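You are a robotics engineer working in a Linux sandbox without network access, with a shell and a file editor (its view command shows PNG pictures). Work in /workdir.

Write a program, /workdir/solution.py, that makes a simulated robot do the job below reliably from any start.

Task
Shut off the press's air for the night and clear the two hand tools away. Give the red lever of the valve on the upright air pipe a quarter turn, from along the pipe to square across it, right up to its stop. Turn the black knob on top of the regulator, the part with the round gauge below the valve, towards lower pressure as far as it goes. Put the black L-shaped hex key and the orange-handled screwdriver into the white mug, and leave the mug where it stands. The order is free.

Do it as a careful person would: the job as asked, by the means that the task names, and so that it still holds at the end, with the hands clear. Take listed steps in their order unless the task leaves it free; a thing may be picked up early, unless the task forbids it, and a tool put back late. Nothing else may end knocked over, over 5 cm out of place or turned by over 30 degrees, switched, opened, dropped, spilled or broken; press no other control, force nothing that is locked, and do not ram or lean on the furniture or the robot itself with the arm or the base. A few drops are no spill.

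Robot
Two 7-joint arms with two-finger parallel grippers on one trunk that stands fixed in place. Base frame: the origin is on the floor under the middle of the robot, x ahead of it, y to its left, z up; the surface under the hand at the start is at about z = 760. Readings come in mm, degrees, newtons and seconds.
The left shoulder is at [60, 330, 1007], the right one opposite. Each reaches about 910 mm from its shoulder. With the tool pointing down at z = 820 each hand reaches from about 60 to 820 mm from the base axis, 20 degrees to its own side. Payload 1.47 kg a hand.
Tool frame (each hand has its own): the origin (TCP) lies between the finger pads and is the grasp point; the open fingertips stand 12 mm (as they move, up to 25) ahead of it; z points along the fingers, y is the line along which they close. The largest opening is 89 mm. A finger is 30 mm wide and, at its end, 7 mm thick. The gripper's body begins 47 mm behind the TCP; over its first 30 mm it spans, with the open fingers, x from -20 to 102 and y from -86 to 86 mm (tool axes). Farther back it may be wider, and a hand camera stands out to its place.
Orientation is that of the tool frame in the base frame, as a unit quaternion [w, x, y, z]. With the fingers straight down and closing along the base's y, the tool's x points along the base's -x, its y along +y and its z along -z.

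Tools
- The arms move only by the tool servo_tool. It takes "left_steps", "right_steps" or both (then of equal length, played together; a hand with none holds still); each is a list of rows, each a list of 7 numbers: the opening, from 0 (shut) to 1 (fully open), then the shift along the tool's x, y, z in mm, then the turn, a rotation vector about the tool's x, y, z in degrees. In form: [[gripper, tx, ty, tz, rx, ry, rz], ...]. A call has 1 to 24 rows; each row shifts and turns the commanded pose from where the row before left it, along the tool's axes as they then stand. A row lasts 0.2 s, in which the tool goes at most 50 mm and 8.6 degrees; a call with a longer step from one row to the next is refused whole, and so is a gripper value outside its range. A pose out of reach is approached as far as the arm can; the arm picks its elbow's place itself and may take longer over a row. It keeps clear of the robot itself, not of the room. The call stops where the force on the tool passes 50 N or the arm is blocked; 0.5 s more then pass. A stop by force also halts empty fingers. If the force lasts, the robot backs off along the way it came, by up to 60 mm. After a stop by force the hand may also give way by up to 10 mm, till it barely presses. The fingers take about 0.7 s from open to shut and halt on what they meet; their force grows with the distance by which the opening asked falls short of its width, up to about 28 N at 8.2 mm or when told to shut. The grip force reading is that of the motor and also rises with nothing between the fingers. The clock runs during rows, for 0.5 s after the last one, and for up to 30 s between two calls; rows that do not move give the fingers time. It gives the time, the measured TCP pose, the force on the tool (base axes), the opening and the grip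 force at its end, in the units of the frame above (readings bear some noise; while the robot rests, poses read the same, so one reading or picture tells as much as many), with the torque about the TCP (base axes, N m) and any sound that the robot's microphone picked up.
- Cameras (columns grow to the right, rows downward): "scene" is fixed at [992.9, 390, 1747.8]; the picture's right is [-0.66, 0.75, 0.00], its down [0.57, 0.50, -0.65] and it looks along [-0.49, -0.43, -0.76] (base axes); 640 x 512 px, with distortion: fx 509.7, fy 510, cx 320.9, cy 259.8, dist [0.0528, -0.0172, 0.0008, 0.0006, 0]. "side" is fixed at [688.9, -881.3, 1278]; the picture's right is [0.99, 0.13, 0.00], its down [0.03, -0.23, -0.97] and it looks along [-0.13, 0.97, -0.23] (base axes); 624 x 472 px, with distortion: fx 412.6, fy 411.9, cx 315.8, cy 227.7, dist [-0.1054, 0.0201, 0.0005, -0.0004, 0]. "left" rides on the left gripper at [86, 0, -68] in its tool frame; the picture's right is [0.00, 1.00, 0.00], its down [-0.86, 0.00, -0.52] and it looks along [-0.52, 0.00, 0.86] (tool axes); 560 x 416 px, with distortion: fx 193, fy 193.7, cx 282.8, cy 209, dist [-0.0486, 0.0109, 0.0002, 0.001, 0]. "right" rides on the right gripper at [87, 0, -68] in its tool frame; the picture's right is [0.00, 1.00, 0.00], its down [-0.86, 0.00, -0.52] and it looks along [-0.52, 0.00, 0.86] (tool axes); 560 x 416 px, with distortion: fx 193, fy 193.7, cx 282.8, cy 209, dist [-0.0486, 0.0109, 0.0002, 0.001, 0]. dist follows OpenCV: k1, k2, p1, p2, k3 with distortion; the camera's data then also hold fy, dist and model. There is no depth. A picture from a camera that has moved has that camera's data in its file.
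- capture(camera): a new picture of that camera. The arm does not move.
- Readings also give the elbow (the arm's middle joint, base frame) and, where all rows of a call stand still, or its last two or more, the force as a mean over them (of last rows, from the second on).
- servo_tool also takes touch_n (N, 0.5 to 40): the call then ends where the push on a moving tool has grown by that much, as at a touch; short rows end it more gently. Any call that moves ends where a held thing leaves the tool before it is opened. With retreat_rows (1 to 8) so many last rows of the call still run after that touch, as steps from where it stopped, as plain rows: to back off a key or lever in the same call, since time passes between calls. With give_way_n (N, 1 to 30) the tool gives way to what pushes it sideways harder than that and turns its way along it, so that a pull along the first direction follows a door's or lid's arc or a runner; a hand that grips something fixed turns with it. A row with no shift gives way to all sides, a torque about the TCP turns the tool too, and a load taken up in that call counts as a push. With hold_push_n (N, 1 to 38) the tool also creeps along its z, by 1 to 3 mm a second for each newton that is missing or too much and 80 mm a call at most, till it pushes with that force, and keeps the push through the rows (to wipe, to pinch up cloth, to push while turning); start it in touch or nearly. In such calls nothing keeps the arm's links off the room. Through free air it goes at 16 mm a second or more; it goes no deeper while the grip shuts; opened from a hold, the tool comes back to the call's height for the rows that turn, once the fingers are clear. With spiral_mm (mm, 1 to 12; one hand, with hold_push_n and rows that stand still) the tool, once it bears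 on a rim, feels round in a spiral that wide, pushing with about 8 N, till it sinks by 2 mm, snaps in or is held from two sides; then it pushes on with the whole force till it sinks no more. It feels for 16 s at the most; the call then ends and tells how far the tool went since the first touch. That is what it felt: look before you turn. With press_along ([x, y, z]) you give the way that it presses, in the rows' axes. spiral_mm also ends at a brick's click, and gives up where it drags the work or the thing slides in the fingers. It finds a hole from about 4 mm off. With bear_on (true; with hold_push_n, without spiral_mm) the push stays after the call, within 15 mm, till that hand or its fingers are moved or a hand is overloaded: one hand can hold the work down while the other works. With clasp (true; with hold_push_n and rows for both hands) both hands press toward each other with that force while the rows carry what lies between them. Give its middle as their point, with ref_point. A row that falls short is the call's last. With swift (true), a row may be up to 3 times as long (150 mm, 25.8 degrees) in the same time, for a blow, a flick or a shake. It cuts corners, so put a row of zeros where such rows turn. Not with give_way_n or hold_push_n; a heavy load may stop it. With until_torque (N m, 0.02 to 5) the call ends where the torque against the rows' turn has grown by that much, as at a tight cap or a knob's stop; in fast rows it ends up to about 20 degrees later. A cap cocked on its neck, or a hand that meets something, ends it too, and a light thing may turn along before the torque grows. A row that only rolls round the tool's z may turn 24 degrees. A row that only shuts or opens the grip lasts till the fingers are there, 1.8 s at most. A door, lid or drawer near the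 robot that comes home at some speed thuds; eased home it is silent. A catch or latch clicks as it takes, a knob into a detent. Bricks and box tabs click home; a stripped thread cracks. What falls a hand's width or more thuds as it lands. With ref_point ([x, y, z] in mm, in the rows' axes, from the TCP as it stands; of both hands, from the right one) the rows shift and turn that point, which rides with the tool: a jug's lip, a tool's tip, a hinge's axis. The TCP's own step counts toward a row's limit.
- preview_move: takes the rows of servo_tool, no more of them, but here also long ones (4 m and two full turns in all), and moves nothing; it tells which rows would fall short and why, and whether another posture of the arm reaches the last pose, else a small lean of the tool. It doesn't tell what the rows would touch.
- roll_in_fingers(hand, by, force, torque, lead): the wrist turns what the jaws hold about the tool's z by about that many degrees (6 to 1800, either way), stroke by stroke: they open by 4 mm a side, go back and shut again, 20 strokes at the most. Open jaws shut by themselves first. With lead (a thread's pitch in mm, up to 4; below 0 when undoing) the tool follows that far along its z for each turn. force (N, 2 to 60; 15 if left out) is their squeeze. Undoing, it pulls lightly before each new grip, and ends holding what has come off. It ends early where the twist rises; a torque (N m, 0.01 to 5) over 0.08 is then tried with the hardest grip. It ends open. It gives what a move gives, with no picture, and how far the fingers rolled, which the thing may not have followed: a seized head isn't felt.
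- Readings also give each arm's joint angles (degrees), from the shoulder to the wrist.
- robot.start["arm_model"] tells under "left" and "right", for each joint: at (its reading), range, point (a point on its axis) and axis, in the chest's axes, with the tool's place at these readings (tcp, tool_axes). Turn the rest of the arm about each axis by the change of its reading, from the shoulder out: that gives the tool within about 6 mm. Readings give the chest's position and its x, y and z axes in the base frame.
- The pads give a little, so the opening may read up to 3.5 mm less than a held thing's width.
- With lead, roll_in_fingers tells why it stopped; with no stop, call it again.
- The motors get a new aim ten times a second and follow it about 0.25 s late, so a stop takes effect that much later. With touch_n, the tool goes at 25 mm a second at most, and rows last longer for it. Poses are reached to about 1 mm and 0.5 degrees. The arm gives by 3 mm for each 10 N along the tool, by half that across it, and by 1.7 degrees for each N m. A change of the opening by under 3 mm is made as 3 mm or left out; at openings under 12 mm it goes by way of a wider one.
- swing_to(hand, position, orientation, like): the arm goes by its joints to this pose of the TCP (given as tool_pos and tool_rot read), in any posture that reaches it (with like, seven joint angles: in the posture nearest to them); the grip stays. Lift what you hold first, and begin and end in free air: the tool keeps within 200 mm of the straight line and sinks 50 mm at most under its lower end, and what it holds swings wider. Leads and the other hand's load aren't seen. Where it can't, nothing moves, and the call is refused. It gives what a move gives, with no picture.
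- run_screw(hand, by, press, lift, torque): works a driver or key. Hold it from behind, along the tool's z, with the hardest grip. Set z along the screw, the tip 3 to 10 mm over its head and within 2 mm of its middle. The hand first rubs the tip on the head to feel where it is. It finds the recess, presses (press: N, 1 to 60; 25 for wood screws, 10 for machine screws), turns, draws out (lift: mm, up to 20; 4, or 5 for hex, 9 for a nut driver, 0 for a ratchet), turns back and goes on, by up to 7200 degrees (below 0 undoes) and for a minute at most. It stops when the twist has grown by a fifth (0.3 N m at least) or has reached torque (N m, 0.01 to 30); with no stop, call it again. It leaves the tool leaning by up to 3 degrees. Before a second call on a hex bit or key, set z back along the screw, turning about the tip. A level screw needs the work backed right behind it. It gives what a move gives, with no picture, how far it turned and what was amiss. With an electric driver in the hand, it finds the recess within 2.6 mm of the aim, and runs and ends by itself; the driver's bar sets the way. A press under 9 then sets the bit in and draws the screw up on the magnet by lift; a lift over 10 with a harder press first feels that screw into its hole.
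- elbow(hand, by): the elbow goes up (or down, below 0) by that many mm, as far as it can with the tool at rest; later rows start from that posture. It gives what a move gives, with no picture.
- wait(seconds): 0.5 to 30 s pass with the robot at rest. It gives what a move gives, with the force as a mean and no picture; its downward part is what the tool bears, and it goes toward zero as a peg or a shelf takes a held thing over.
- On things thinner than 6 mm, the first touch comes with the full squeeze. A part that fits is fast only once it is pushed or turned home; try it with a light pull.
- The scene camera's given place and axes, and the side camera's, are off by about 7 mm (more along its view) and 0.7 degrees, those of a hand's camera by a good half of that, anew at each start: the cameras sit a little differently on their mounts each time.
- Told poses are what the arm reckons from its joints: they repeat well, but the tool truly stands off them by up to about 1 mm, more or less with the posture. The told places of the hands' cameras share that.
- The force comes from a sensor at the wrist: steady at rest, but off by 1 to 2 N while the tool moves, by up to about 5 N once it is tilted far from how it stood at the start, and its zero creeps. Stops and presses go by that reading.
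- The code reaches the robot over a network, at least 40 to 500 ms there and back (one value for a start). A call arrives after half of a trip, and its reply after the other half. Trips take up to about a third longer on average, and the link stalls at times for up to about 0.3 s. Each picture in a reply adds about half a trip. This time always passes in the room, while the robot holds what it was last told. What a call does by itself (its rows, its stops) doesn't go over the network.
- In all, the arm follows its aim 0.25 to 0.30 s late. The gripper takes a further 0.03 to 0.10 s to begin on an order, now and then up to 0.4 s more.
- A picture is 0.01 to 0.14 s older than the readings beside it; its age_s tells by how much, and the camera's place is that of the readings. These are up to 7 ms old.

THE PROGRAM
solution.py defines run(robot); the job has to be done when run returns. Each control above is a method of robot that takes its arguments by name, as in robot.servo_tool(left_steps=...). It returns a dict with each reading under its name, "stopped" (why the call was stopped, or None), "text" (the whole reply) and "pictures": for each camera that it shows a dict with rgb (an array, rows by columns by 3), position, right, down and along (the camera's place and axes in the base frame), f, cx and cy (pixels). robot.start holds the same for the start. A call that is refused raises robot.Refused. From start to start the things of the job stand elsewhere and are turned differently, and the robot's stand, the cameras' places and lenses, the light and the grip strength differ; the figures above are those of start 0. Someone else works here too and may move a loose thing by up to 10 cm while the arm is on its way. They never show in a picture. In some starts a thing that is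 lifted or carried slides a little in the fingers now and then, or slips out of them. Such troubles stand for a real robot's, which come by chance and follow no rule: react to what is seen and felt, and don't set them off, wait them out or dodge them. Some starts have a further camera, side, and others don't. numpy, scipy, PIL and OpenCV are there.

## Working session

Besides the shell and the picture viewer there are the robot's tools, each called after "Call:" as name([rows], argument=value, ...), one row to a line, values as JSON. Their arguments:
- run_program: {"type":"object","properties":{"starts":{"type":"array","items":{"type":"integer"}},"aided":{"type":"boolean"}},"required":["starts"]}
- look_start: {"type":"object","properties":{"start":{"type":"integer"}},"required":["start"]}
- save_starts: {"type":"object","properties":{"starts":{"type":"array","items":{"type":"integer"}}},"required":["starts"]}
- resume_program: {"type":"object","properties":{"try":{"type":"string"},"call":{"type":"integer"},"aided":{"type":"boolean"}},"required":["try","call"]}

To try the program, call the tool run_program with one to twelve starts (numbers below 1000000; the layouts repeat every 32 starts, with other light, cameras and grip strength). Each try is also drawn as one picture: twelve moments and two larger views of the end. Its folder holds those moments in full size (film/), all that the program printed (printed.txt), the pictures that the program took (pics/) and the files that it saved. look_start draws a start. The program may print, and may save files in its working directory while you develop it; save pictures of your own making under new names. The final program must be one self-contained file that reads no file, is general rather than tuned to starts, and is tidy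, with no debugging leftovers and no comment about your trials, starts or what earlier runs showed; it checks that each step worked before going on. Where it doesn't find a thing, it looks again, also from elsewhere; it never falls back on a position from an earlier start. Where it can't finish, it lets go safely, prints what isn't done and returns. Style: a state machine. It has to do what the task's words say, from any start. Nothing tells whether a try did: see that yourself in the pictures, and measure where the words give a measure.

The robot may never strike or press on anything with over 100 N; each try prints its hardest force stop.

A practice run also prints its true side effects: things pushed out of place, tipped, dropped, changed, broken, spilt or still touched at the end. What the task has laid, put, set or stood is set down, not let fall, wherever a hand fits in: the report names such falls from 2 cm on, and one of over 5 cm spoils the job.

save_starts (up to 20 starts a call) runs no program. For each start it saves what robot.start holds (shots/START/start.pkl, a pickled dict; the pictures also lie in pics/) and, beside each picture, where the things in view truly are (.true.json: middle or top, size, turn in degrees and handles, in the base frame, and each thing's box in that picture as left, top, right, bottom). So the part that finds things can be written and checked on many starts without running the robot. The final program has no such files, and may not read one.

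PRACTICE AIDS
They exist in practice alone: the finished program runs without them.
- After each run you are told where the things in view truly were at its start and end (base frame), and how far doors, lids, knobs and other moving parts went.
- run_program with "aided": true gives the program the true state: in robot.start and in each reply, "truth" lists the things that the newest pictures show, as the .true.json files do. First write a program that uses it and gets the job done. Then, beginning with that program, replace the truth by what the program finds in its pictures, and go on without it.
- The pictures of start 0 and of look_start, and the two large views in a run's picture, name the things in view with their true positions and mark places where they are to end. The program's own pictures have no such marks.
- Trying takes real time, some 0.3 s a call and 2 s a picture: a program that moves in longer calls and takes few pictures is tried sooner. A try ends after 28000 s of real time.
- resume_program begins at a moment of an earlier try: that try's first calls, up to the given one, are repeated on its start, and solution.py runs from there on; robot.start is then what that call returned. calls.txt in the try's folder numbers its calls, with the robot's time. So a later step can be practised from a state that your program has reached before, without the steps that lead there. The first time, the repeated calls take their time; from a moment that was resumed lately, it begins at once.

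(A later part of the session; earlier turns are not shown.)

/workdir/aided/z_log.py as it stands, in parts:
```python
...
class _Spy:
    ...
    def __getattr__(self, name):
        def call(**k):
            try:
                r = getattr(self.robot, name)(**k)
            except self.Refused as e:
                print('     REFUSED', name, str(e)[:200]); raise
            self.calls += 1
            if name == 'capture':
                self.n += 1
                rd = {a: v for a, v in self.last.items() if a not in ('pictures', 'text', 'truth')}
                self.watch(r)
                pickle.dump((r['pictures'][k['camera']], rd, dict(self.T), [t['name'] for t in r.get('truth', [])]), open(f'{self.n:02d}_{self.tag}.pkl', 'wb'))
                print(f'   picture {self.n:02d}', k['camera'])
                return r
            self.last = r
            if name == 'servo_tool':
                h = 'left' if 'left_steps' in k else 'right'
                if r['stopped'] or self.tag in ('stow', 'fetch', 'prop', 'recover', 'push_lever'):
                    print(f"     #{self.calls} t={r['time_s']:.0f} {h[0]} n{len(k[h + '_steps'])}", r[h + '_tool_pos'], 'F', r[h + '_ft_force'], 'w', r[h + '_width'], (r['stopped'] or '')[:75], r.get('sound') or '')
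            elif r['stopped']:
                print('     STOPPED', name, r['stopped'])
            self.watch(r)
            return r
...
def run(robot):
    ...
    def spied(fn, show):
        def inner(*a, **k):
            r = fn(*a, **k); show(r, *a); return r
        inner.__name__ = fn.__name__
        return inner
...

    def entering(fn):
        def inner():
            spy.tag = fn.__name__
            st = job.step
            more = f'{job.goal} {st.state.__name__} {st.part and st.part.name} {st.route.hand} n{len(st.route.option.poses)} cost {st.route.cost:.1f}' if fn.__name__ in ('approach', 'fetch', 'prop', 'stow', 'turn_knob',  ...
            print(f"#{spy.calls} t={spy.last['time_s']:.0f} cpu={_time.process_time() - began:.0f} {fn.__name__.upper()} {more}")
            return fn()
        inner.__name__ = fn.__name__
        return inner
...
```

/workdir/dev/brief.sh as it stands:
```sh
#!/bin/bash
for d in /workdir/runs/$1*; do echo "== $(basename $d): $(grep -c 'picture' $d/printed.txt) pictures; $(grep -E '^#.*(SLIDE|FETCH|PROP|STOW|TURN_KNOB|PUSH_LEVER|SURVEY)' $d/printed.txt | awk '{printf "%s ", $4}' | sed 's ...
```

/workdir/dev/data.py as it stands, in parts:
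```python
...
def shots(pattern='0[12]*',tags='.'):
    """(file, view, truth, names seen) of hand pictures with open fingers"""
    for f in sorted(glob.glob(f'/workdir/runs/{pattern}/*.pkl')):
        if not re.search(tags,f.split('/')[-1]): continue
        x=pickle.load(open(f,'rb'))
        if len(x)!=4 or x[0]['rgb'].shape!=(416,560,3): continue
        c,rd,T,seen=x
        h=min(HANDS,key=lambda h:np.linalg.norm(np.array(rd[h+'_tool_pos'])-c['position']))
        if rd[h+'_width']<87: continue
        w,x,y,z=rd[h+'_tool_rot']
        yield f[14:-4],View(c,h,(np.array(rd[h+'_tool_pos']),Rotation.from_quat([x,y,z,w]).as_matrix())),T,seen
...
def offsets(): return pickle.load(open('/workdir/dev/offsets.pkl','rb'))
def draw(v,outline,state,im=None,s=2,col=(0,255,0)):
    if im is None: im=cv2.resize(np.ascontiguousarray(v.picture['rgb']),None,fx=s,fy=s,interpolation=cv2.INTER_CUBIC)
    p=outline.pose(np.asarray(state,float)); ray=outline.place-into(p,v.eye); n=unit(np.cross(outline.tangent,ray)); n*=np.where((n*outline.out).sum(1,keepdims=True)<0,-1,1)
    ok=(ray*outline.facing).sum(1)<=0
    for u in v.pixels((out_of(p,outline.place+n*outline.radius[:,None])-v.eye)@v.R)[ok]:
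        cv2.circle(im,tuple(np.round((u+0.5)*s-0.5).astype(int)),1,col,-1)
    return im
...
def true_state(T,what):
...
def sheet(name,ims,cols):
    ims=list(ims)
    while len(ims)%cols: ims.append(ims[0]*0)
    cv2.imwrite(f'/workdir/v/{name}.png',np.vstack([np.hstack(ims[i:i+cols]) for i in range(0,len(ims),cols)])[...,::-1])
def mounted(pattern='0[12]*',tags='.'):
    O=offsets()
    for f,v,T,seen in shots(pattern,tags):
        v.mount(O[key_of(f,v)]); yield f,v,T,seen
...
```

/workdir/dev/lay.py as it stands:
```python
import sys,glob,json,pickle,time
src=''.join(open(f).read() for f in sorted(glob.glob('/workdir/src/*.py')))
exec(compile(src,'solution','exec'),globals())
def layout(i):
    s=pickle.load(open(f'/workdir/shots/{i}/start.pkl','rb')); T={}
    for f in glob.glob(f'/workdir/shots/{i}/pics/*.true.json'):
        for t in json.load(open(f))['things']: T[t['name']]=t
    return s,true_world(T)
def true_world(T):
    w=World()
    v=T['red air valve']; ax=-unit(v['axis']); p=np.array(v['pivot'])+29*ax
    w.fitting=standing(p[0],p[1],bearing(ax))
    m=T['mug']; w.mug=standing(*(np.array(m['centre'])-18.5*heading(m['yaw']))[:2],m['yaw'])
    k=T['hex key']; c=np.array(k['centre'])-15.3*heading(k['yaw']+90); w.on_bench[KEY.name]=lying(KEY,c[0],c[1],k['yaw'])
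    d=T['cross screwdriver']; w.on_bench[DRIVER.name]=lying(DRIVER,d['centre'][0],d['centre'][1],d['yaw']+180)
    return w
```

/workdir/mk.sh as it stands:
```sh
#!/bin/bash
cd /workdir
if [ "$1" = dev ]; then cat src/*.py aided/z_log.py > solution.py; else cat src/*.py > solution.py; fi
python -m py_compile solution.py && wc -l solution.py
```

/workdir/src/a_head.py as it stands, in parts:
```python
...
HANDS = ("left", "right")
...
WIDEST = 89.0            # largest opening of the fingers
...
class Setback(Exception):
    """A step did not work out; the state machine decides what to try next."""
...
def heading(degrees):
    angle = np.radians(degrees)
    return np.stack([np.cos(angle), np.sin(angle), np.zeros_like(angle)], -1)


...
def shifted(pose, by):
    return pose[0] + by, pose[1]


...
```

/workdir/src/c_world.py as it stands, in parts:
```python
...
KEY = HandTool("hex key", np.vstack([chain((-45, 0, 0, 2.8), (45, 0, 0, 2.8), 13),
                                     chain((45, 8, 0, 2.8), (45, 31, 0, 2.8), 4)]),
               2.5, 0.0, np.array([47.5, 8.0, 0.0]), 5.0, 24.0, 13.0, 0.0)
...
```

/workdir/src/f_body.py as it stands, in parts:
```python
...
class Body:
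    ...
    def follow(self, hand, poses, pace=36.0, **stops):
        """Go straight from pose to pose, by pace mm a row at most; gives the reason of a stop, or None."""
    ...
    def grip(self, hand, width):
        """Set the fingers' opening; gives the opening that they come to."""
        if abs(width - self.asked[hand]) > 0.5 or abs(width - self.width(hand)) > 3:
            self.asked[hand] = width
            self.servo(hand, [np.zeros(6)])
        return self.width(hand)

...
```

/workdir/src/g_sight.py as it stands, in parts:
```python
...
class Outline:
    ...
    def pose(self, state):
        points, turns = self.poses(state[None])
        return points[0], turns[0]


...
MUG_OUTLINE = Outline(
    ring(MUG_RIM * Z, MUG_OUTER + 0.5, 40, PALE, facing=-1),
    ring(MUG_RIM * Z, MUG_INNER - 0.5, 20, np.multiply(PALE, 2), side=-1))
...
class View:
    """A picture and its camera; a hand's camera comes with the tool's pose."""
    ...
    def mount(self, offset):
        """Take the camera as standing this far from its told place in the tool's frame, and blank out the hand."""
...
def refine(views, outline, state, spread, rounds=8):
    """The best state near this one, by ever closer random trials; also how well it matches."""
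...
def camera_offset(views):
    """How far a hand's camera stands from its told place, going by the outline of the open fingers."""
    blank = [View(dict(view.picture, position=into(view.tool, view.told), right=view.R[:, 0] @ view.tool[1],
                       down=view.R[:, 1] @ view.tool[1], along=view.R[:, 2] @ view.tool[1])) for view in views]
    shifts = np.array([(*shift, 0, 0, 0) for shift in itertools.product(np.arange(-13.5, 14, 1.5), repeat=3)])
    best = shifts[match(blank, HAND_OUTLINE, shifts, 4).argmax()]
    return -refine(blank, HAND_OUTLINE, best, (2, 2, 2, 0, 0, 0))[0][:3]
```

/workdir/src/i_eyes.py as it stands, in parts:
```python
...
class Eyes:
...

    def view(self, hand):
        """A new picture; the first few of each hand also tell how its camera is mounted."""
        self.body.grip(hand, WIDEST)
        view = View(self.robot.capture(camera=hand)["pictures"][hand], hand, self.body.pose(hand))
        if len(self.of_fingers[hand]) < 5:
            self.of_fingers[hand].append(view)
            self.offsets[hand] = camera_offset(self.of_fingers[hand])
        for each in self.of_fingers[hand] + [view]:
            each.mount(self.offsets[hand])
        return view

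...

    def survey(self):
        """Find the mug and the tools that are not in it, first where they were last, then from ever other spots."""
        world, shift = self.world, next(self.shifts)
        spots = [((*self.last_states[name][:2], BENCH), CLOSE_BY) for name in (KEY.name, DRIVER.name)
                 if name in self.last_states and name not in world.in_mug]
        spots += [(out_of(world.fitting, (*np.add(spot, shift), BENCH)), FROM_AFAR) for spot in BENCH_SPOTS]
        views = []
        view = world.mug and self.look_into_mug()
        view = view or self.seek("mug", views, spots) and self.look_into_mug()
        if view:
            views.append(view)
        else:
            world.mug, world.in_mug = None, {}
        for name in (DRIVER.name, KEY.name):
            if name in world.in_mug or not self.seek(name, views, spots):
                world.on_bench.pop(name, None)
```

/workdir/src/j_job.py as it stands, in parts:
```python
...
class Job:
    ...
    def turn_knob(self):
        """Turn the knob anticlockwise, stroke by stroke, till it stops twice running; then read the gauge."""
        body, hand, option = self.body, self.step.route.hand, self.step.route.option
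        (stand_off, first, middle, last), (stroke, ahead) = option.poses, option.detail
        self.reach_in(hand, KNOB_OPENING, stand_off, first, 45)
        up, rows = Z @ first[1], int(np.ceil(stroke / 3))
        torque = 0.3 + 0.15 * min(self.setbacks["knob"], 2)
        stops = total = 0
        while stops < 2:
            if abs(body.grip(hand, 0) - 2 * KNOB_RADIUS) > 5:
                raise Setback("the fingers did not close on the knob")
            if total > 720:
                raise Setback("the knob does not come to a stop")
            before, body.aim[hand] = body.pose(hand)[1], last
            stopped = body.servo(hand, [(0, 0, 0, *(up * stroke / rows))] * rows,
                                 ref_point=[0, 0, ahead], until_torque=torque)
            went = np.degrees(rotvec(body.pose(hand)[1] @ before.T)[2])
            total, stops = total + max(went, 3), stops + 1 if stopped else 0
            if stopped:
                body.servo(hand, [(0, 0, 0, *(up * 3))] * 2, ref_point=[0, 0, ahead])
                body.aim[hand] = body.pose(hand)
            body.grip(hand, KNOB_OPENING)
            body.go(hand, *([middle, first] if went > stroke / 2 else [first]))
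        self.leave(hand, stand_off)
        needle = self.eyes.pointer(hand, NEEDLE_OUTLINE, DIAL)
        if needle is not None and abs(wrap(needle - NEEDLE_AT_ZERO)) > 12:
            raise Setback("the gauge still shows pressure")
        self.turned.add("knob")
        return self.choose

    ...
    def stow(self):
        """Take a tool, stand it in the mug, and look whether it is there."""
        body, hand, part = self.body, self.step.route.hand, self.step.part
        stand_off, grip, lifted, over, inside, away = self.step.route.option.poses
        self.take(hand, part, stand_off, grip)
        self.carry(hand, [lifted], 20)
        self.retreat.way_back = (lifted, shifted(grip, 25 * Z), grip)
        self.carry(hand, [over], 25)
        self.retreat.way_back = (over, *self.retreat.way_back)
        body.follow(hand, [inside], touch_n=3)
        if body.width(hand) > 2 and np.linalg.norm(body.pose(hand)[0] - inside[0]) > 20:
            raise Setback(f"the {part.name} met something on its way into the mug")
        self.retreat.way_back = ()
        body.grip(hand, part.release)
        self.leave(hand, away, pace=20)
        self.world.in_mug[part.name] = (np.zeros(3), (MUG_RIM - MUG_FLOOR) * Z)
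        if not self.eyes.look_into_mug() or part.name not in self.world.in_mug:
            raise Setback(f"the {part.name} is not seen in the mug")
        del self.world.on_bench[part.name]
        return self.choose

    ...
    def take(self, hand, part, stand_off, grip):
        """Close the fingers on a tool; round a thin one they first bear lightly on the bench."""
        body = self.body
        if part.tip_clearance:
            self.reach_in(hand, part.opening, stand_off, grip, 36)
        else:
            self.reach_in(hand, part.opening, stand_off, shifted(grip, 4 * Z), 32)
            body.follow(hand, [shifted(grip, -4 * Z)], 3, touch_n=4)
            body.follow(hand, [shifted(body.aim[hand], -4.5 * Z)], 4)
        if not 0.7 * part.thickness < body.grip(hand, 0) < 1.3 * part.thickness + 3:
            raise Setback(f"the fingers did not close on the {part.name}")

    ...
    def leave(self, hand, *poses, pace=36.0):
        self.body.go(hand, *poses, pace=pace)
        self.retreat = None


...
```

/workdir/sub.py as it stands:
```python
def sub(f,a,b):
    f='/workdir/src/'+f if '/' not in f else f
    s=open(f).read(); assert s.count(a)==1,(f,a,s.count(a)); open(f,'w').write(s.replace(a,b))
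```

```bash
cd /workdir && cat > /tmp/e.py <<'EOF'
from sub import sub
sub('j_job.py', '''        """Turn the knob anticlockwise, stroke by stroke, till it stops twice running; then read the gauge."""
''', '''        """Turn the knob anticlockwise, stroke by stroke, to its stop; then read the gauge.

        A grip that is off centre may bind late in a stroke, so the stop is sure only when a fresh grip meets it at once.
        """
''')
sub('j_job.py', '''        stops = total = 0
        while stops < 2:
''', '''        stops = went = total = 0
        while stops < (2 if went < 15 else 6):
''')
sub('j_job.py', '''        self.leave(hand, stand_off)
        needle =''', '''        self.leave(hand, stand_off)
        if total < 30 and not self.setbacks["knob"]:
            raise Setback("the knob hardly turns")
        needle =''')
sub('j_job.py', '''        """Close the fingers on a tool; round a thin one they first bear lightly on the bench."""
''', '''        """Close the fingers on a tool; round a thin one they feel for the bench, and bear on it for the flat key."""
''')
sub('j_job.py', '''            body.follow(hand, [shifted(body.aim[hand], -4.5 * Z)], 4)
''', '''        if part is KEY:
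            body.follow(hand, [shifted(body.aim[hand], -4.5 * Z)], 4)
''')
sub('i_eyes.py', '''    def view(self, hand):
        """A new picture; the first few of each hand also tell how its camera is mounted."""
        self.body.grip(hand, WIDEST)
        view = View(self.robot.capture(camera=hand)["pictures"][hand], hand, self.body.pose(hand))
''', '''    def capture(self, hand):
        return View(self.robot.capture(camera=hand)["pictures"][hand], hand, self.body.pose(hand))

    def view(self, hand):
        """A new picture with open fingers; the first few of each hand also tell how its camera is mounted."""
        self.body.grip(hand, WIDEST)
        view = self.capture(hand)
''')
sub('i_eyes.py', '''    def survey(self):
''', '''    def mug_match(self, hand):
        """How well the mug shows at its place to a hand that holds a tool in it."""
        view = self.capture(hand)
        view.mount(self.offsets[hand])
        return refine([view], MUG_OUTLINE, self.last_states["mug"], (2, 2, 0, 0, 0, 0))[1]

    def survey(self):
''')
sub('j_job.py', '''        self.retreat.way_back = ()
        body.grip(hand, part.release)
''', '''        self.eyes.mug_match(hand)
        self.retreat.way_back = ()
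        body.grip(hand, part.release)
''')
sub('/workdir/aided/z_log.py', "    def entering(fn):", "    job.eyes.mug_match = spied(job.eyes.mug_match, lambda r, *a: print(f'   mug_match {r:.2f}'))\n\n    def entering(fn):")
sub('/workdir/aided/z_log.py', "('stow', 'fetch', 'prop', 'recover', 'push_lever')", "('stow', 'fetch', 'prop', 'recover', 'push_lever') or self.tag == 'turn_knob' and 'until_torque' in k")
sub('/workdir/aided/z_log.py', "'w', r[h + '_width'],", "'w', r[h + '_width'], r[h + '_torque'] if self.tag == 'turn_knob' else '',")
EOF
python /tmp/e.py; ./mk.sh dev
```

```text
1865 solution.py
```

Call:
run_program(starts=[120,121,122,123,124,125,126,127,128,129,130,131], aided=true)

```text
start 120: the program ran to its end; ended at 386 s after 210 calls; force stops 0; side effects: none; picture: runs/024_start120/film.png
truly, at the start (base frame, mm): red air valve middle [821.0, 100.0, 1179.0], turned to 0.0 degrees (shut 90.0, open 0.0); pressure knob middle [850.0, 5.0, 971.0], turned to 200.0 degrees (shut 0.0, open 320.0); hex key middle [546.0, 135.0, 762.0], turned 9.0 degrees; mug middle [369.0, 149.0, 807.0], turned 79.0 degrees; cross screwdriver middle [698.0, 129.0, 775.0], turned -39.0 degrees
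truly, at the end (base frame, mm): red air valve middle [821.0, 154.0, 1125.0], turned to 90.0 degrees (shut 90.0, open 0.0); pressure knob middle [850.0, 5.0, 971.0], turned to 0.0 degrees (shut 0.0, open 320.0); hex key middle [366.0, 153.0, 814.0], turned -44.0 degrees; mug middle [369.0, 149.0, 807.0], turned 79.0 degrees; cross screwdriver middle [343.0, 126.0, 863.0], turned -170.0 degrees
truly, parts that move: red air valve turns from 90 (shut) to 0 (open) degrees: 0 at the start, 0 to 90 on the way, 90 at the end; pressure knob turns from 0 (shut) to 320 (open) degrees: 200 at the start, -0 to 200 on the way, 0 at the end; gauge needle turns from 0 (shut) to 270 (open) degrees: 1.1 at the start, 1.1 to 1.1 on the way, 1.1 at the end

start 121: the program ran to its end; ended at 595 s after 296 calls; force stops 0; side effects: none; picture: runs/024_start121/film.png
truly, at the start (base frame, mm): red air valve middle [871.0, 0.0, 1179.0], turned to 0.0 degrees (shut 90.0, open 0.0); pressure knob middle [900.0, -95.0, 971.0], turned to 200.0 degrees (shut 0.0, open 320.0); hex key middle [621.0, -80.0, 762.0], turned 109.0 degrees; mug middle [348.0, -75.0, 807.0], turned -32.0 degrees; cross screwdriver middle [816.0, -189.0, 775.0], turned 53.0 degrees
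truly, at the end (base frame, mm): red air valve middle [871.0, 54.0, 1125.0], turned to 90.0 degrees (shut 90.0, open 0.0); pressure knob middle [900.0, -95.0, 971.0], turned to -0.0 degrees (shut 0.0, open 320.0); hex key middle [350.0, -76.0, 813.0], turned 149.0 degrees; mug middle [348.0, -75.0, 807.0], turned -31.0 degrees; cross screwdriver middle [322.0, -44.0, 865.0], turned 105.0 degrees
truly, parts that move: red air valve turns from 90 (shut) to 0 (open) degrees: 0 at the start, 0 to 90 on the way, 90 at the end; pressure knob turns from 0 (shut) to 320 (open) degrees: 200 at the start, -0 to 200 on the way, -0 at the end; gauge needle turns from 0 (shut) to 270 (open) degrees: 135 at the start, 1.1 to 135 on the way, 1.1 at the end

start 122: the program ran to its end; ended at 471 s after 257 calls; force stops 0; side effects: none; picture: runs/024_start122/film.png
truly, at the start (base frame, mm): red air valve middle [871.0, 200.0, 1179.0], turned to 0.0 degrees (shut 90.0, open 0.0); pressure knob middle [900.0, 105.0, 971.0], turned to 200.0 degrees (shut 0.0, open 320.0); hex key middle [608.0, -5.0, 762.0], turned 43.0 degrees; mug middle [400.0, 90.0, 807.0], turned -114.0 degrees; cross screwdriver middle [799.0, 7.0, 775.0], turned -36.0 degrees
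truly, at the end (base frame, mm): red air valve middle [871.0, 254.0, 1125.0], turned to 90.0 degrees (shut 90.0, open 0.0); pressure knob middle [900.0, 105.0, 971.0], turned to -0.0 degrees (shut 0.0, open 320.0); hex key middle [406.0, 110.0, 806.0], turned -119.0 degrees; mug middle [400.0, 90.0, 807.0], turned -114.0 degrees; cross screwdriver middle [407.0, 135.0, 862.0], turned 68.0 degrees
truly, parts that move: red air valve turns from 90 (shut) to 0 (open) degrees: 0 at the start, 0 to 90 on the way, 90 at the end; pressure knob turns from 0 (shut) to 320 (open) degrees: 200 at the start, -0 to 200 on the way, -0 at the end; gauge needle turns from 0 (shut) to 270 (open) degrees: 1.1 at the start, 1.1 to 1.1 on the way, 1.1 at the end

start 123: the program ran to its end; ended at 273 s after 157 calls; force stops 0; side effects: none; picture: runs/024_start123/film.png
truly, at the start (base frame, mm): red air valve middle [821.0, 0.0, 1179.0], turned to 0.0 degrees (shut 90.0, open 0.0); pressure knob middle [850.0, -95.0, 971.0], turned to 200.0 degrees (shut 0.0, open 320.0); hex key middle [413.0, -81.0, 762.0], turned -19.0 degrees; mug middle [396.0, 100.0, 807.0], turned 24.0 degrees; cross screwdriver middle [330.0, -255.0, 775.0], turned 54.0 degrees
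truly, at the end (base frame, mm): red air valve middle [821.0, 54.0, 1125.0], turned to 90.0 degrees (shut 90.0, open 0.0); pressure knob middle [850.0, -95.0, 971.0], turned to 0.0 degrees (shut 0.0, open 320.0); hex key middle [404.0, 89.0, 813.0], turned -158.0 degrees; mug middle [396.0, 100.0, 807.0], turned 24.0 degrees; cross screwdriver middle [394.0, 111.0, 865.0], turned 32.0 degrees
truly, parts that move: red air valve turns from 90 (shut) to 0 (open) degrees: 0 at the start, 0 to 90 on the way, 90 at the end; pressure knob turns from 0 (shut) to 320 (open) degrees: 200 at the start, -0 to 200 on the way, 0 at the end; gauge needle turns from 0 (shut) to 270 (open) degrees: 135 at the start, 1.1 to 135 on the way, 1.1 at the end

start 124: the program ran to its end; ended at 344 s after 177 calls; force stops 0; side effects: none; picture: runs/024_start124/film.png
truly, at the start (base frame, mm): red air valve middle [871.0, 200.0, 1179.0], turned to 0.0 degrees (shut 90.0, open 0.0); pressure knob middle [900.0, 105.0, 971.0], turned to 200.0 degrees (shut 0.0, open 320.0); hex key middle [799.0, 91.0, 762.0], turned -20.0 degrees; mug middle [460.0, 12.0, 807.0], turned 64.0 degrees; cross screwdriver middle [567.0, -54.0, 775.0], turned 80.0 degrees
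truly, at the end (base frame, mm): red air valve middle [871.0, 254.0, 1125.0], turned to 90.0 degrees (shut 90.0, open 0.0); pressure knob middle [900.0, 105.0, 971.0], turned to -0.0 degrees (shut 0.0, open 320.0); hex key middle [437.0, 11.0, 814.0], turned -26.0 degrees; mug middle [460.0, 12.0, 807.0], turned 64.0 degrees; cross screwdriver middle [433.0, 10.0, 862.0], turned 138.0 degrees
truly, parts that move: red air valve turns from 90 (shut) to 0 (open) degrees: 0 at the start, 0 to 90 on the way, 90 at the end; pressure knob turns from 0 (shut) to 320 (open) degrees: 200 at the start, -0 to 200.1 on the way, -0 at the end; gauge needle turns from 0 (shut) to 270 (open) degrees: 135 at the start, 1.1 to 135 on the way, 1.1 at the end

start 125: the program ran to its end; ended at 322 s after 161 calls; force stops 0; side effects: none; picture: runs/024_start125/film.png
truly, at the start (base frame, mm): red air valve middle [821.0, 50.0, 1179.0], turned to 0.0 degrees (shut 90.0, open 0.0); pressure knob middle [850.0, -45.0, 971.0], turned to 200.0 degrees (shut 0.0, open 320.0); hex key middle [475.0, -33.0, 762.0], turned 105.0 degrees; mug middle [282.0, 118.0, 807.0], turned 95.0 degrees; cross screwdriver middle [389.0, -191.0, 775.0], turned -32.0 degrees
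truly, at the end (base frame, mm): red air valve middle [821.0, 104.0, 1125.0], turned to 90.0 degrees (shut 90.0, open 0.0); pressure knob middle [850.0, -45.0, 971.0], turned to 0.3 degrees (shut 0.0, open 320.0); hex key middle [306.0, 96.0, 814.0], turned -176.0 degrees; mug middle [282.0, 118.0, 807.0], turned 95.0 degrees; cross screwdriver middle [282.0, 124.0, 862.0], turned 89.0 degrees
truly, parts that move: red air valve turns from 90 (shut) to 0 (open) degrees: 0 at the start, 0 to 90 on the way, 90 at the end; pressure knob turns from 0 (shut) to 320 (open) degrees: 200 at the start, -0 to 200 on the way, 0.3 at the end; gauge needle turns from 0 (shut) to 270 (open) degrees: 135 at the start, 1.1 to 135 on the way, 1.1 at the end

start 126: the program ran to its end; ended at 322 s after 164 calls; force stops 0; side effects: none; picture: runs/024_start126/film.png
truly, at the start (base frame, mm): red air valve middle [821.0, 150.0, 1179.0], turned to 0.0 degrees (shut 90.0, open 0.0); pressure knob middle [850.0, 55.0, 971.0], turned to 200.0 degrees (shut 0.0, open 320.0); hex key middle [803.0, 51.0, 762.0], turned -74.0 degrees; mug middle [299.0, -139.0, 807.0], turned -163.0 degrees; cross screwdriver middle [478.0, -9.0, 775.0], turned 122.0 degrees
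truly, at the end (base frame, mm): red air valve middle [821.0, 204.0, 1125.0], turned to 90.0 degrees (shut 90.0, open 0.0); pressure knob middle [850.0, 55.0, 971.0], turned to -0.0 degrees (shut 0.0, open 320.0); hex key middle [293.0, -130.0, 814.0], turned 17.0 degrees; mug middle [299.0, -139.0, 807.0], turned -163.0 degrees; cross screwdriver middle [295.0, -124.0, 862.0], turned 156.0 degrees
truly, parts that move: red air valve turns from 90 (shut) to 0 (open) degrees: 0 at the start, 0 to 90 on the way, 90 at the end; pressure knob turns from 0 (shut) to 320 (open) degrees: 200 at the start, -0 to 200.1 on the way, -0 at the end; gauge needle turns from 0 (shut) to 270 (open) degrees: 135 at the start, 1.1 to 135 on the way, 1.1 at the end

start 127: the program ran to its end; ended at 278 s after 150 calls; force stops 0; side effects: none; picture: runs/024_start127/film.png
truly, at the start (base frame, mm): red air valve middle [821.0, 50.0, 1179.0], turned to 0.0 degrees (shut 90.0, open 0.0); pressure knob middle [850.0, -45.0, 971.0], turned to 200.0 degrees (shut 0.0, open 320.0); hex key middle [590.0, -324.0, 762.0], turned -177.0 degrees; mug middle [412.0, -273.0, 807.0], turned -167.0 degrees; cross screwdriver middle [723.0, -198.0, 775.0], turned -95.0 degrees
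truly, at the end (base frame, mm): red air valve middle [821.0, 104.0, 1125.0], turned to 90.0 degrees (shut 90.0, open 0.0); pressure knob middle [850.0, -45.0, 971.0], turned to -0.0 degrees (shut 0.0, open 320.0); hex key middle [417.0, -251.0, 814.0], turned -83.0 degrees; mug middle [412.0, -273.0, 807.0], turned -167.0 degrees; cross screwdriver middle [418.0, -289.0, 864.0], turned -138.0 degrees
truly, parts that move: red air valve turns from 90 (shut) to 0 (open) degrees: 0 at the start, 0 to 90 on the way, 90 at the end; pressure knob turns from 0 (shut) to 320 (open) degrees: 200 at the start, -0 to 200.2 on the way, -0 at the end; gauge needle turns from 0 (shut) to 270 (open) degrees: 135 at the start, 1.1 to 135 on the way, 1.1 at the end

start 128: the program ran to its end; ended at 641 s after 308 calls; force stops 0; side effects: none; picture: runs/024_start128/film.png
truly, at the start (base frame, mm): red air valve middle [821.0, 50.0, 1179.0], turned to 0.0 degrees (shut 90.0, open 0.0); pressure knob middle [850.0, -45.0, 971.0], turned to 200.0 degrees (shut 0.0, open 320.0); hex key middle [715.0, 158.0, 762.0], turned -12.0 degrees; mug middle [473.0, 50.0, 807.0], turned 166.0 degrees; cross screwdriver middle [581.0, -139.0, 775.0], turned 55.0 degrees
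truly, at the end (base frame, mm): red air valve middle [821.0, 104.0, 1125.0], turned to 90.0 degrees (shut 90.0, open 0.0); pressure knob middle [850.0, -45.0, 971.0], turned to 0.0 degrees (shut 0.0, open 320.0); hex key middle [501.0, 27.0, 813.0], turned 153.0 degrees; mug middle [472.0, 50.0, 807.0], turned 167.0 degrees; cross screwdriver middle [478.0, 34.0, 868.0], turned -50.0 degrees
truly, parts that move: red air valve turns from 90 (shut) to 0 (open) degrees: 0 at the start, 0 to 90 on the way, 90 at the end; pressure knob turns from 0 (shut) to 320 (open) degrees: 200 at the start, 0 to 200 on the way, 0 at the end; gauge needle turns from 0 (shut) to 270 (open) degrees: 1.1 at the start, 1.1 to 1.1 on the way, 1.1 at the end

start 129: the program ran to its end; ended at 346 s after 183 calls; force stops 0; side effects: none; picture: runs/024_start129/film.png
truly, at the start (base frame, mm): red air valve middle [821.0, 50.0, 1179.0], turned to 0.0 degrees (shut 90.0, open 0.0); pressure knob middle [850.0, -45.0, 971.0], turned to 200.0 degrees (shut 0.0, open 320.0); hex key middle [553.0, 134.0, 762.0], turned 70.0 degrees; mug middle [379.0, -103.0, 807.0], turned -153.0 degrees; cross screwdriver middle [676.0, -200.0, 775.0], turned -40.0 degrees
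truly, at the end (base frame, mm): red air valve middle [821.0, 104.0, 1125.0], turned to 90.0 degrees (shut 90.0, open 0.0); pressure knob middle [850.0, -45.0, 971.0], turned to -0.0 degrees (shut 0.0, open 320.0); hex key middle [402.0, -111.0, 814.0], turned 128.0 degrees; mug middle [379.0, -103.0, 807.0], turned -153.0 degrees; cross screwdriver middle [405.0, -115.0, 865.0], turned -50.0 degrees
truly, parts that move: red air valve turns from 90 (shut) to 0 (open) degrees: 0 at the start, 0 to 90 on the way, 90 at the end; pressure knob turns from 0 (shut) to 320 (open) degrees: 200 at the start, -0 to 200 on the way, -0 at the end; gauge needle turns from 0 (shut) to 270 (open) degrees: 135 at the start, 1.1 to 135 on the way, 1.1 at the end

start 130: the program ran to its end; ended at 539 s after 223 calls; force stops 1, the hardest at 50 N; side effects: none; picture: runs/024_start130/film.png
truly, at the start (base frame, mm): red air valve middle [871.0, 200.0, 1179.0], turned to 0.0 degrees (shut 90.0, open 0.0); pressure knob middle [900.0, 105.0, 971.0], turned to 200.0 degrees (shut 0.0, open 320.0); hex key middle [808.0, 79.0, 762.0], turned -82.0 degrees; mug middle [353.0, 142.0, 807.0], turned -61.0 degrees; cross screwdriver middle [669.0, 43.0, 775.0], turned 17.0 degrees
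truly, at the end (base frame, mm): red air valve middle [871.0, 254.0, 1125.0], turned to 90.0 degrees (shut 90.0, open 0.0); pressure knob middle [900.0, 105.0, 971.0], turned to -0.0 degrees (shut 0.0, open 320.0); hex key middle [353.0, 145.0, 814.0], turned 120.0 degrees; mug middle [353.0, 142.0, 807.0], turned -61.0 degrees; cross screwdriver middle [328.0, 142.0, 867.0], turned -108.0 degrees
truly, parts that move: red air valve turns from 90 (shut) to 0 (open) degrees: 0 at the start, 0 to 90 on the way, 90 at the end; pressure knob turns from 0 (shut) to 320 (open) degrees: 200 at the start, -0 to 200 on the way, -0 at the end; gauge needle turns from 0 (shut) to 270 (open) degrees: 135 at the start, 1.1 to 135 on the way, 1.1 at the end

start 131: the program ran to its end; ended at 314 s after 160 calls; force stops 0; side effects: none; picture: runs/024_start131/film.png
truly, at the start (base frame, mm): red air valve middle [821.0, 50.0, 1179.0], turned to 0.0 degrees (shut 90.0, open 0.0); pressure knob middle [850.0, -45.0, 971.0], turned to 200.0 degrees (shut 0.0, open 320.0); hex key middle [652.0, 10.0, 762.0], turned -175.0 degrees; mug middle [448.0, 3.0, 807.0], turned 45.0 degrees; cross screwdriver middle [436.0, -329.0, 775.0], turned -87.0 degrees
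truly, at the end (base frame, mm): red air valve middle [821.0, 104.0, 1125.0], turned to 90.0 degrees (shut 90.0, open 0.0); pressure knob middle [850.0, -45.0, 971.0], turned to -0.0 degrees (shut 0.0, open 320.0); hex key middle [444.0, -31.0, 815.0], turned 156.0 degrees; mug middle [447.0, 2.0, 807.0], turned 46.0 degrees; cross screwdriver middle [449.0, -27.0, 863.0], turned -35.0 degrees
truly, parts that move: red air valve turns from 90 (shut) to 0 (open) degrees: 0 at the start, 0 to 90 on the way, 90 at the end; pressure knob turns from 0 (shut) to 320 (open) degrees: 200 at the start, -0 to 200 on the way, -0 at the end; gauge needle turns from 0 (shut) to 270 (open) degrees: 1.1 at the start, 1.1 to 1.1 on the way, 1.1 at the end
```

```bash
cd /workdir; dev/brief.sh 024 | grep -v REFUSED; grep -h mug_match runs/024*/printed.txt | tr -d '\n' | sed 's/mug_match//g'; echo; grep -h -B8 -A3 "passed its limit" runs/024_start130/printed.txt | cut -c1-150; for s in 120 125 128; do awk '/TURN_KNOB/{p=1} /PUSH_LEVER/{exit} p&&/ n[0-9]+ \[/{print}' runs/024_start$s/printed.txt | cut -c1-140; done
```

```text
== 024_start120: 22 pictures; ? K V p ? f p ? p ST ST 
Setback in 'prop': the hex key slipped out of the fingers.
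Setback in 'prop': the hex key slipped out of the fingers.
== 024_start121: 37 pictures; ? K V f ? f f p f p ST ? f p ? p ST ST 
Setback in 'fetch': the fingers met something on their way in.
Setback in 'stow': the hex key slipped out of the fingers.
Setback in 'prop': the hex key slipped out of the fingers.
== 024_start122: 32 pictures; ? K V f p ? p ST ? f p ? p ST ? ST ST 
Setback in 'prop': the hex key slipped out of the fingers.
Setback in 'stow': the hex key slipped out of the fingers.
Setback in 'prop': the fingers did not close on the hex key.
Setback in 'stow': the hex key slipped out of the fingers.
== 024_start123: 17 pictures; ? K V p ? ST ST 
Setback in 'prop': the hex key does not lie on the shaft.
== 024_start124: 19 pictures; ? K V f p ST ST 
== 024_start125: 17 pictures; ? K V p ST ST 
== 024_start126: 19 pictures; ? K V f p ST ST 
== 024_start127: 18 pictures; ? K V p ? p ST ST 
Setback in 'prop': the hex key slipped out of the fingers.
== 024_start128: 37 pictures; ? K V p ST ? f f f p f p ST ST ? ST ? ST ? ST 
Setback in 'stow': the hex key slipped out of the fingers.
Setback in 'stow': the screwdriver slipped out of the fingers.
Setback in 'stow': the screwdriver met something on its way into the mug.
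Setback in 'stow': the screwdriver met something on its way into the mug.
== 024_start129: 19 pictures; ? K V f p ? ST ST 
Setback in 'prop': the hex key does not lie on the shaft.
== 024_start130: 25 pictures; ? K V f p f p ? p ST ST 
Setback in 'prop': the hex key slipped out of the fingers.
== 024_start131: 16 pictures; ? K V p ST ST 
    0.28    0.16    0.45    0.22    -0.18    0.22    0.48    -0.04    0.48    0.27    0.02    0.09    -0.07    0.32    0.42    0.06    0.63    0.14    0.18    -0.01    0.00    0.31    0.45    -0.02
   noted hex key [560.8 157.5 105.2  -0. ] err [ 0.  -0.5  0.2  0. ]
#145 t=354 cpu=60 PROP hex key prop hex key left n9 cost 1.5
     #146 t=357 l n1 [555.2, 177.2, 854.9] F [-0.2, 0.2, 0.1] w 23.4   
     #147 t=359 l n2 [555.3, 177.1, 820.5] F [-0.4, 0.3, 0.2] w 23.4   
     #148 t=361 l n1 [555.4, 177.7, 788.1] F [-0.1, 0.3, 0.0] w 23.4   
     #149 t=363 l n3 [555.7, 177.7, 785.7] F [-0.2, 0.1, 0.4] w 23.4  stopped in row 3 (left hand): the force on the tool changed by as much as w 
     #150 t=364 l n2 [556.6, 177.7, 785.3] F [-2.1, 2.1, 7.6] w 23.4   
     #151 t=366 l n1 [556.5, 176.6, 785.5] F [-1.8, 0.3, 8.2] w 6.3   
     #152 t=370 l n24 [683.6, 135.4, 790.0] F [-0.1, 0.4, 2.7] w 0.0  stopped in row 15 (left hand): the force on the tool passed its limit at 50 
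        true hex key [674.0, 113.0, 762.0] 107.0 0
Setback in 'prop': the hex key slipped out of the fingers.
#152 t=370 cpu=61 RECOVER 
     #33 t=60 r n13 [841.0, 0.9, 979.5] F [-2.2, 1.4, 0.0] w 32.4 [0.01, 0.13, -0.11]  
     #38 t=69 r n13 [840.8, 0.8, 981.9] F [-1.2, 0.5, 0.3] w 32.8 [-0.01, 0.21, -0.14]  
     #42 t=78 r n13 [840.5, 0.7, 982.3] F [1.3, 2.9, 0.4] w 33.1 [0.02, -0.19, 0.0]  
     #46 t=86 r n13 [840.4, 0.6, 982.2] F [2.4, 3.5, 0.7] w 33.1 [-0.02, -0.01, -0.02]  
     #50 t=95 r n13 [840.4, 0.5, 982.2] F [0.5, 3.2, 0.2] w 32.4 [-0.07, -0.09, -0.11]  
     #54 t=102 r n13 [840.6, 4.3, 982.2] F [-2.2, 0.1, 0.0] w 32.4 [-0.04, -0.23, 0.0] stopped in row 7 (right hand): the torque grew by the
     #60 t=110 r n13 [839.8, 7.3, 981.2] F [0.5, 0.5, 0.6] w 33.1 [-0.13, 0.36, -0.1] stopped in row 2 (right hand): the torque grew by the 
     #38 t=72 r n13 [841.8, -51.3, 981.1] F [-4.1, 0.8, 0.1] w 33.1 [0.15, 0.32, -0.06]  
     #42 t=80 r n13 [841.8, -51.2, 980.8] F [1.8, 1.7, 0.3] w 32.9 [0.11, -0.19, -0.06]  
     #46 t=89 r n13 [841.7, -51.1, 980.9] F [2.1, 1.1, 0.8] w 32.4 [-0.09, 0.32, -0.05]  
     #50 t=97 r n13 [841.5, -51.2, 980.9] F [-2.7, -0.4, 0.7] w 32.9 [-0.07, 0.28, -0.07]  
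     #54 t=106 r n13 [841.5, -51.3, 980.8] F [0.5, 0.1, 1.2] w 33.1 [-0.09, 0.3, -0.14]  
     #58 t=114 r n13 [840.6, -47.9, 982.0] F [-0.6, -2.6, 1.2] w 33.1 [0.11, 0.19, 0.19] stopped in row 7 (right hand): the torque grew by t
     #63 t=121 r n13 [839.5, -46.6, 981.3] F [-1.9, -0.3, 0.9] w 32.4 [-0.02, 0.34, 0.1] stopped in row 4 (right hand): the torque grew by t
     #34 t=64 r n18 [840.4, -50.7, 982.0] F [-4.6, -4.1, 2.7] w 32.7 [-0.19, 0.39, -0.44]  
     #38 t=76 r n18 [840.8, -50.9, 982.3] F [-0.4, -1.9, 4.9] w 32.4 [-0.25, 0.51, -0.25]  
     #42 t=86 r n18 [840.7, -51.3, 982.4] F [-4.6, -1.1, 2.8] w 33.2 [-0.14, 0.24, -0.14]  
     #46 t=95 r n18 [839.9, -48.3, 982.3] F [0.4, -0.3, 3.1] w 33.2 [-0.12, 0.36, -0.03] stopped in row 14 (right hand): the torque grew by 
     #51 t=102 r n18 [839.4, -40.0, 981.2] F [0.5, 2.8, 1.0] w 32.7 [0.0, 0.16, 0.07] stopped in row 2 (right hand): the torque grew by the 
```

```bash
cd /workdir/dev && export OMP_NUM_THREADS=1 && python - <<'EOF'
from data import *
ims=[];S=[]
for d in sorted(glob.glob('/workdir/runs/024*')):
    run=d.split('/')[-1]; all_=list(shots(run)); off={h:camera_offset([v for f,v,T,s in all_ if v.hand==h][:5]) for h in HANDS if any(v.hand==h for f,v,T,s in all_)}
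    for f in sorted(glob.glob(d+'/*_stow.pkl')):
        c,rd,T,seen=pickle.load(open(f,'rb')); h=min(HANDS,key=lambda h:np.linalg.norm(np.array(rd[h+'_tool_pos'])-c['position']))
        if rd[h+'_width']>80: continue
        w,x,y,z=rd[h+'_tool_rot']; v=View(c,h,(np.array(rd[h+'_tool_pos']),Rotation.from_quat([x,y,z,w]).as_matrix())); v.mount(off[h])
        ts=true_state(T,'mug'); ts[3]=0; st,sc=refine([v],MUG_OUTLINE,ts,(2,2,0,0,0,0))
        bad=[refine([v],MUG_OUTLINE,ts+np.r_[r*heading(a),0,0,0],(2,2,0,0,0,0))[1] for r in (40,70,100) for a in range(0,360,45)]
        print(f[14:],round(sc,2),(st-ts)[:2],'false',np.percentile(bad,[50,90,100]))
        im=draw(v,MUG_OUTLINE,st,s=1); cv2.putText(im,f'{f[23:-9]} {sc:.2f}',(3,24),0,0.9,(255,255,0),2); ims.append(cv2.resize(im,None,fx=0.57,fy=0.57,interpolation=cv2.INTER_AREA))
sheet('h',ims,6)
EOF
```

```text
024_start120/18_stow.pkl 0.28 [-0.43  0.48] false [0.03 0.12 0.17]
024_start120/21_stow.pkl 0.18 [2.05 3.48] false [0.05 0.17 0.23]
024_start121/33_stow.pkl 0.45 [0.53 0.54] false [0.06 0.1  0.15]
024_start121/36_stow.pkl 0.2 [ 0.08 -1.19] false [0.07 0.19 0.26]
024_start122/28_stow.pkl -0.19 [-0.66 -7.34] false [0.03 0.09 0.23]
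024_start122/31_stow.pkl 0.22 [-2.23  0.17] false [0.04 0.12 0.14]
024_start123/13_stow.pkl 0.44 [0.52 0.21] false [0.05 0.14 0.18]
024_start123/16_stow.pkl -0.04 [-3.91 -2.1 ] false [0.02 0.07 0.11]
024_start124/15_stow.pkl 0.48 [ 1.7  -1.67] false [0.05 0.14 0.2 ]
024_start124/18_stow.pkl 0.28 [1.48 0.05] false [0.03 0.1  0.11]
024_start125/13_stow.pkl 0.01 [ 4.48 -3.21] false [0.03 0.18 0.24]
024_start125/16_stow.pkl 0.04 [-0.67  1.41] false [0.04 0.12 0.29]
024_start126/15_stow.pkl -0.05 [-0.18  1.65] false [0.05 0.12 0.16]
024_start126/18_stow.pkl 0.32 [ 1.48 -0.49] false [0.04 0.11 0.19]
024_start127/14_stow.pkl 0.42 [-0.84  1.25] false [0.04 0.13 0.25]
024_start127/17_stow.pkl 0.06 [1.23 6.8 ] false [0.01 0.1  0.16]
024_start128/27_stow.pkl 0.64 [-0.63  1.63] false [0.06 0.1  0.2 ]
024_start128/36_stow.pkl 0.17 [ 0.19 -2.23] false [0.04 0.14 0.2 ]
024_start129/15_stow.pkl 0.19 [ 2.29 -0.86] false [0.04 0.14 0.24]
024_start129/18_stow.pkl -0.01 [-5.28  3.73] false [0.02 0.07 0.08]
024_start130/21_stow.pkl 0.01 [ 7.12 -3.4 ] false [0.05 0.2  0.29]
024_start130/24_stow.pkl 0.31 [ 0.93 -1.95] false [0.04 0.19 0.22]
024_start131/12_stow.pkl 0.44 [-0.55  0.41] false [0.05 0.12 0.21]
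024_start131/15_stow.pkl -0.02 [-6.08  2.51] false [0.02 0.07 0.08]
```

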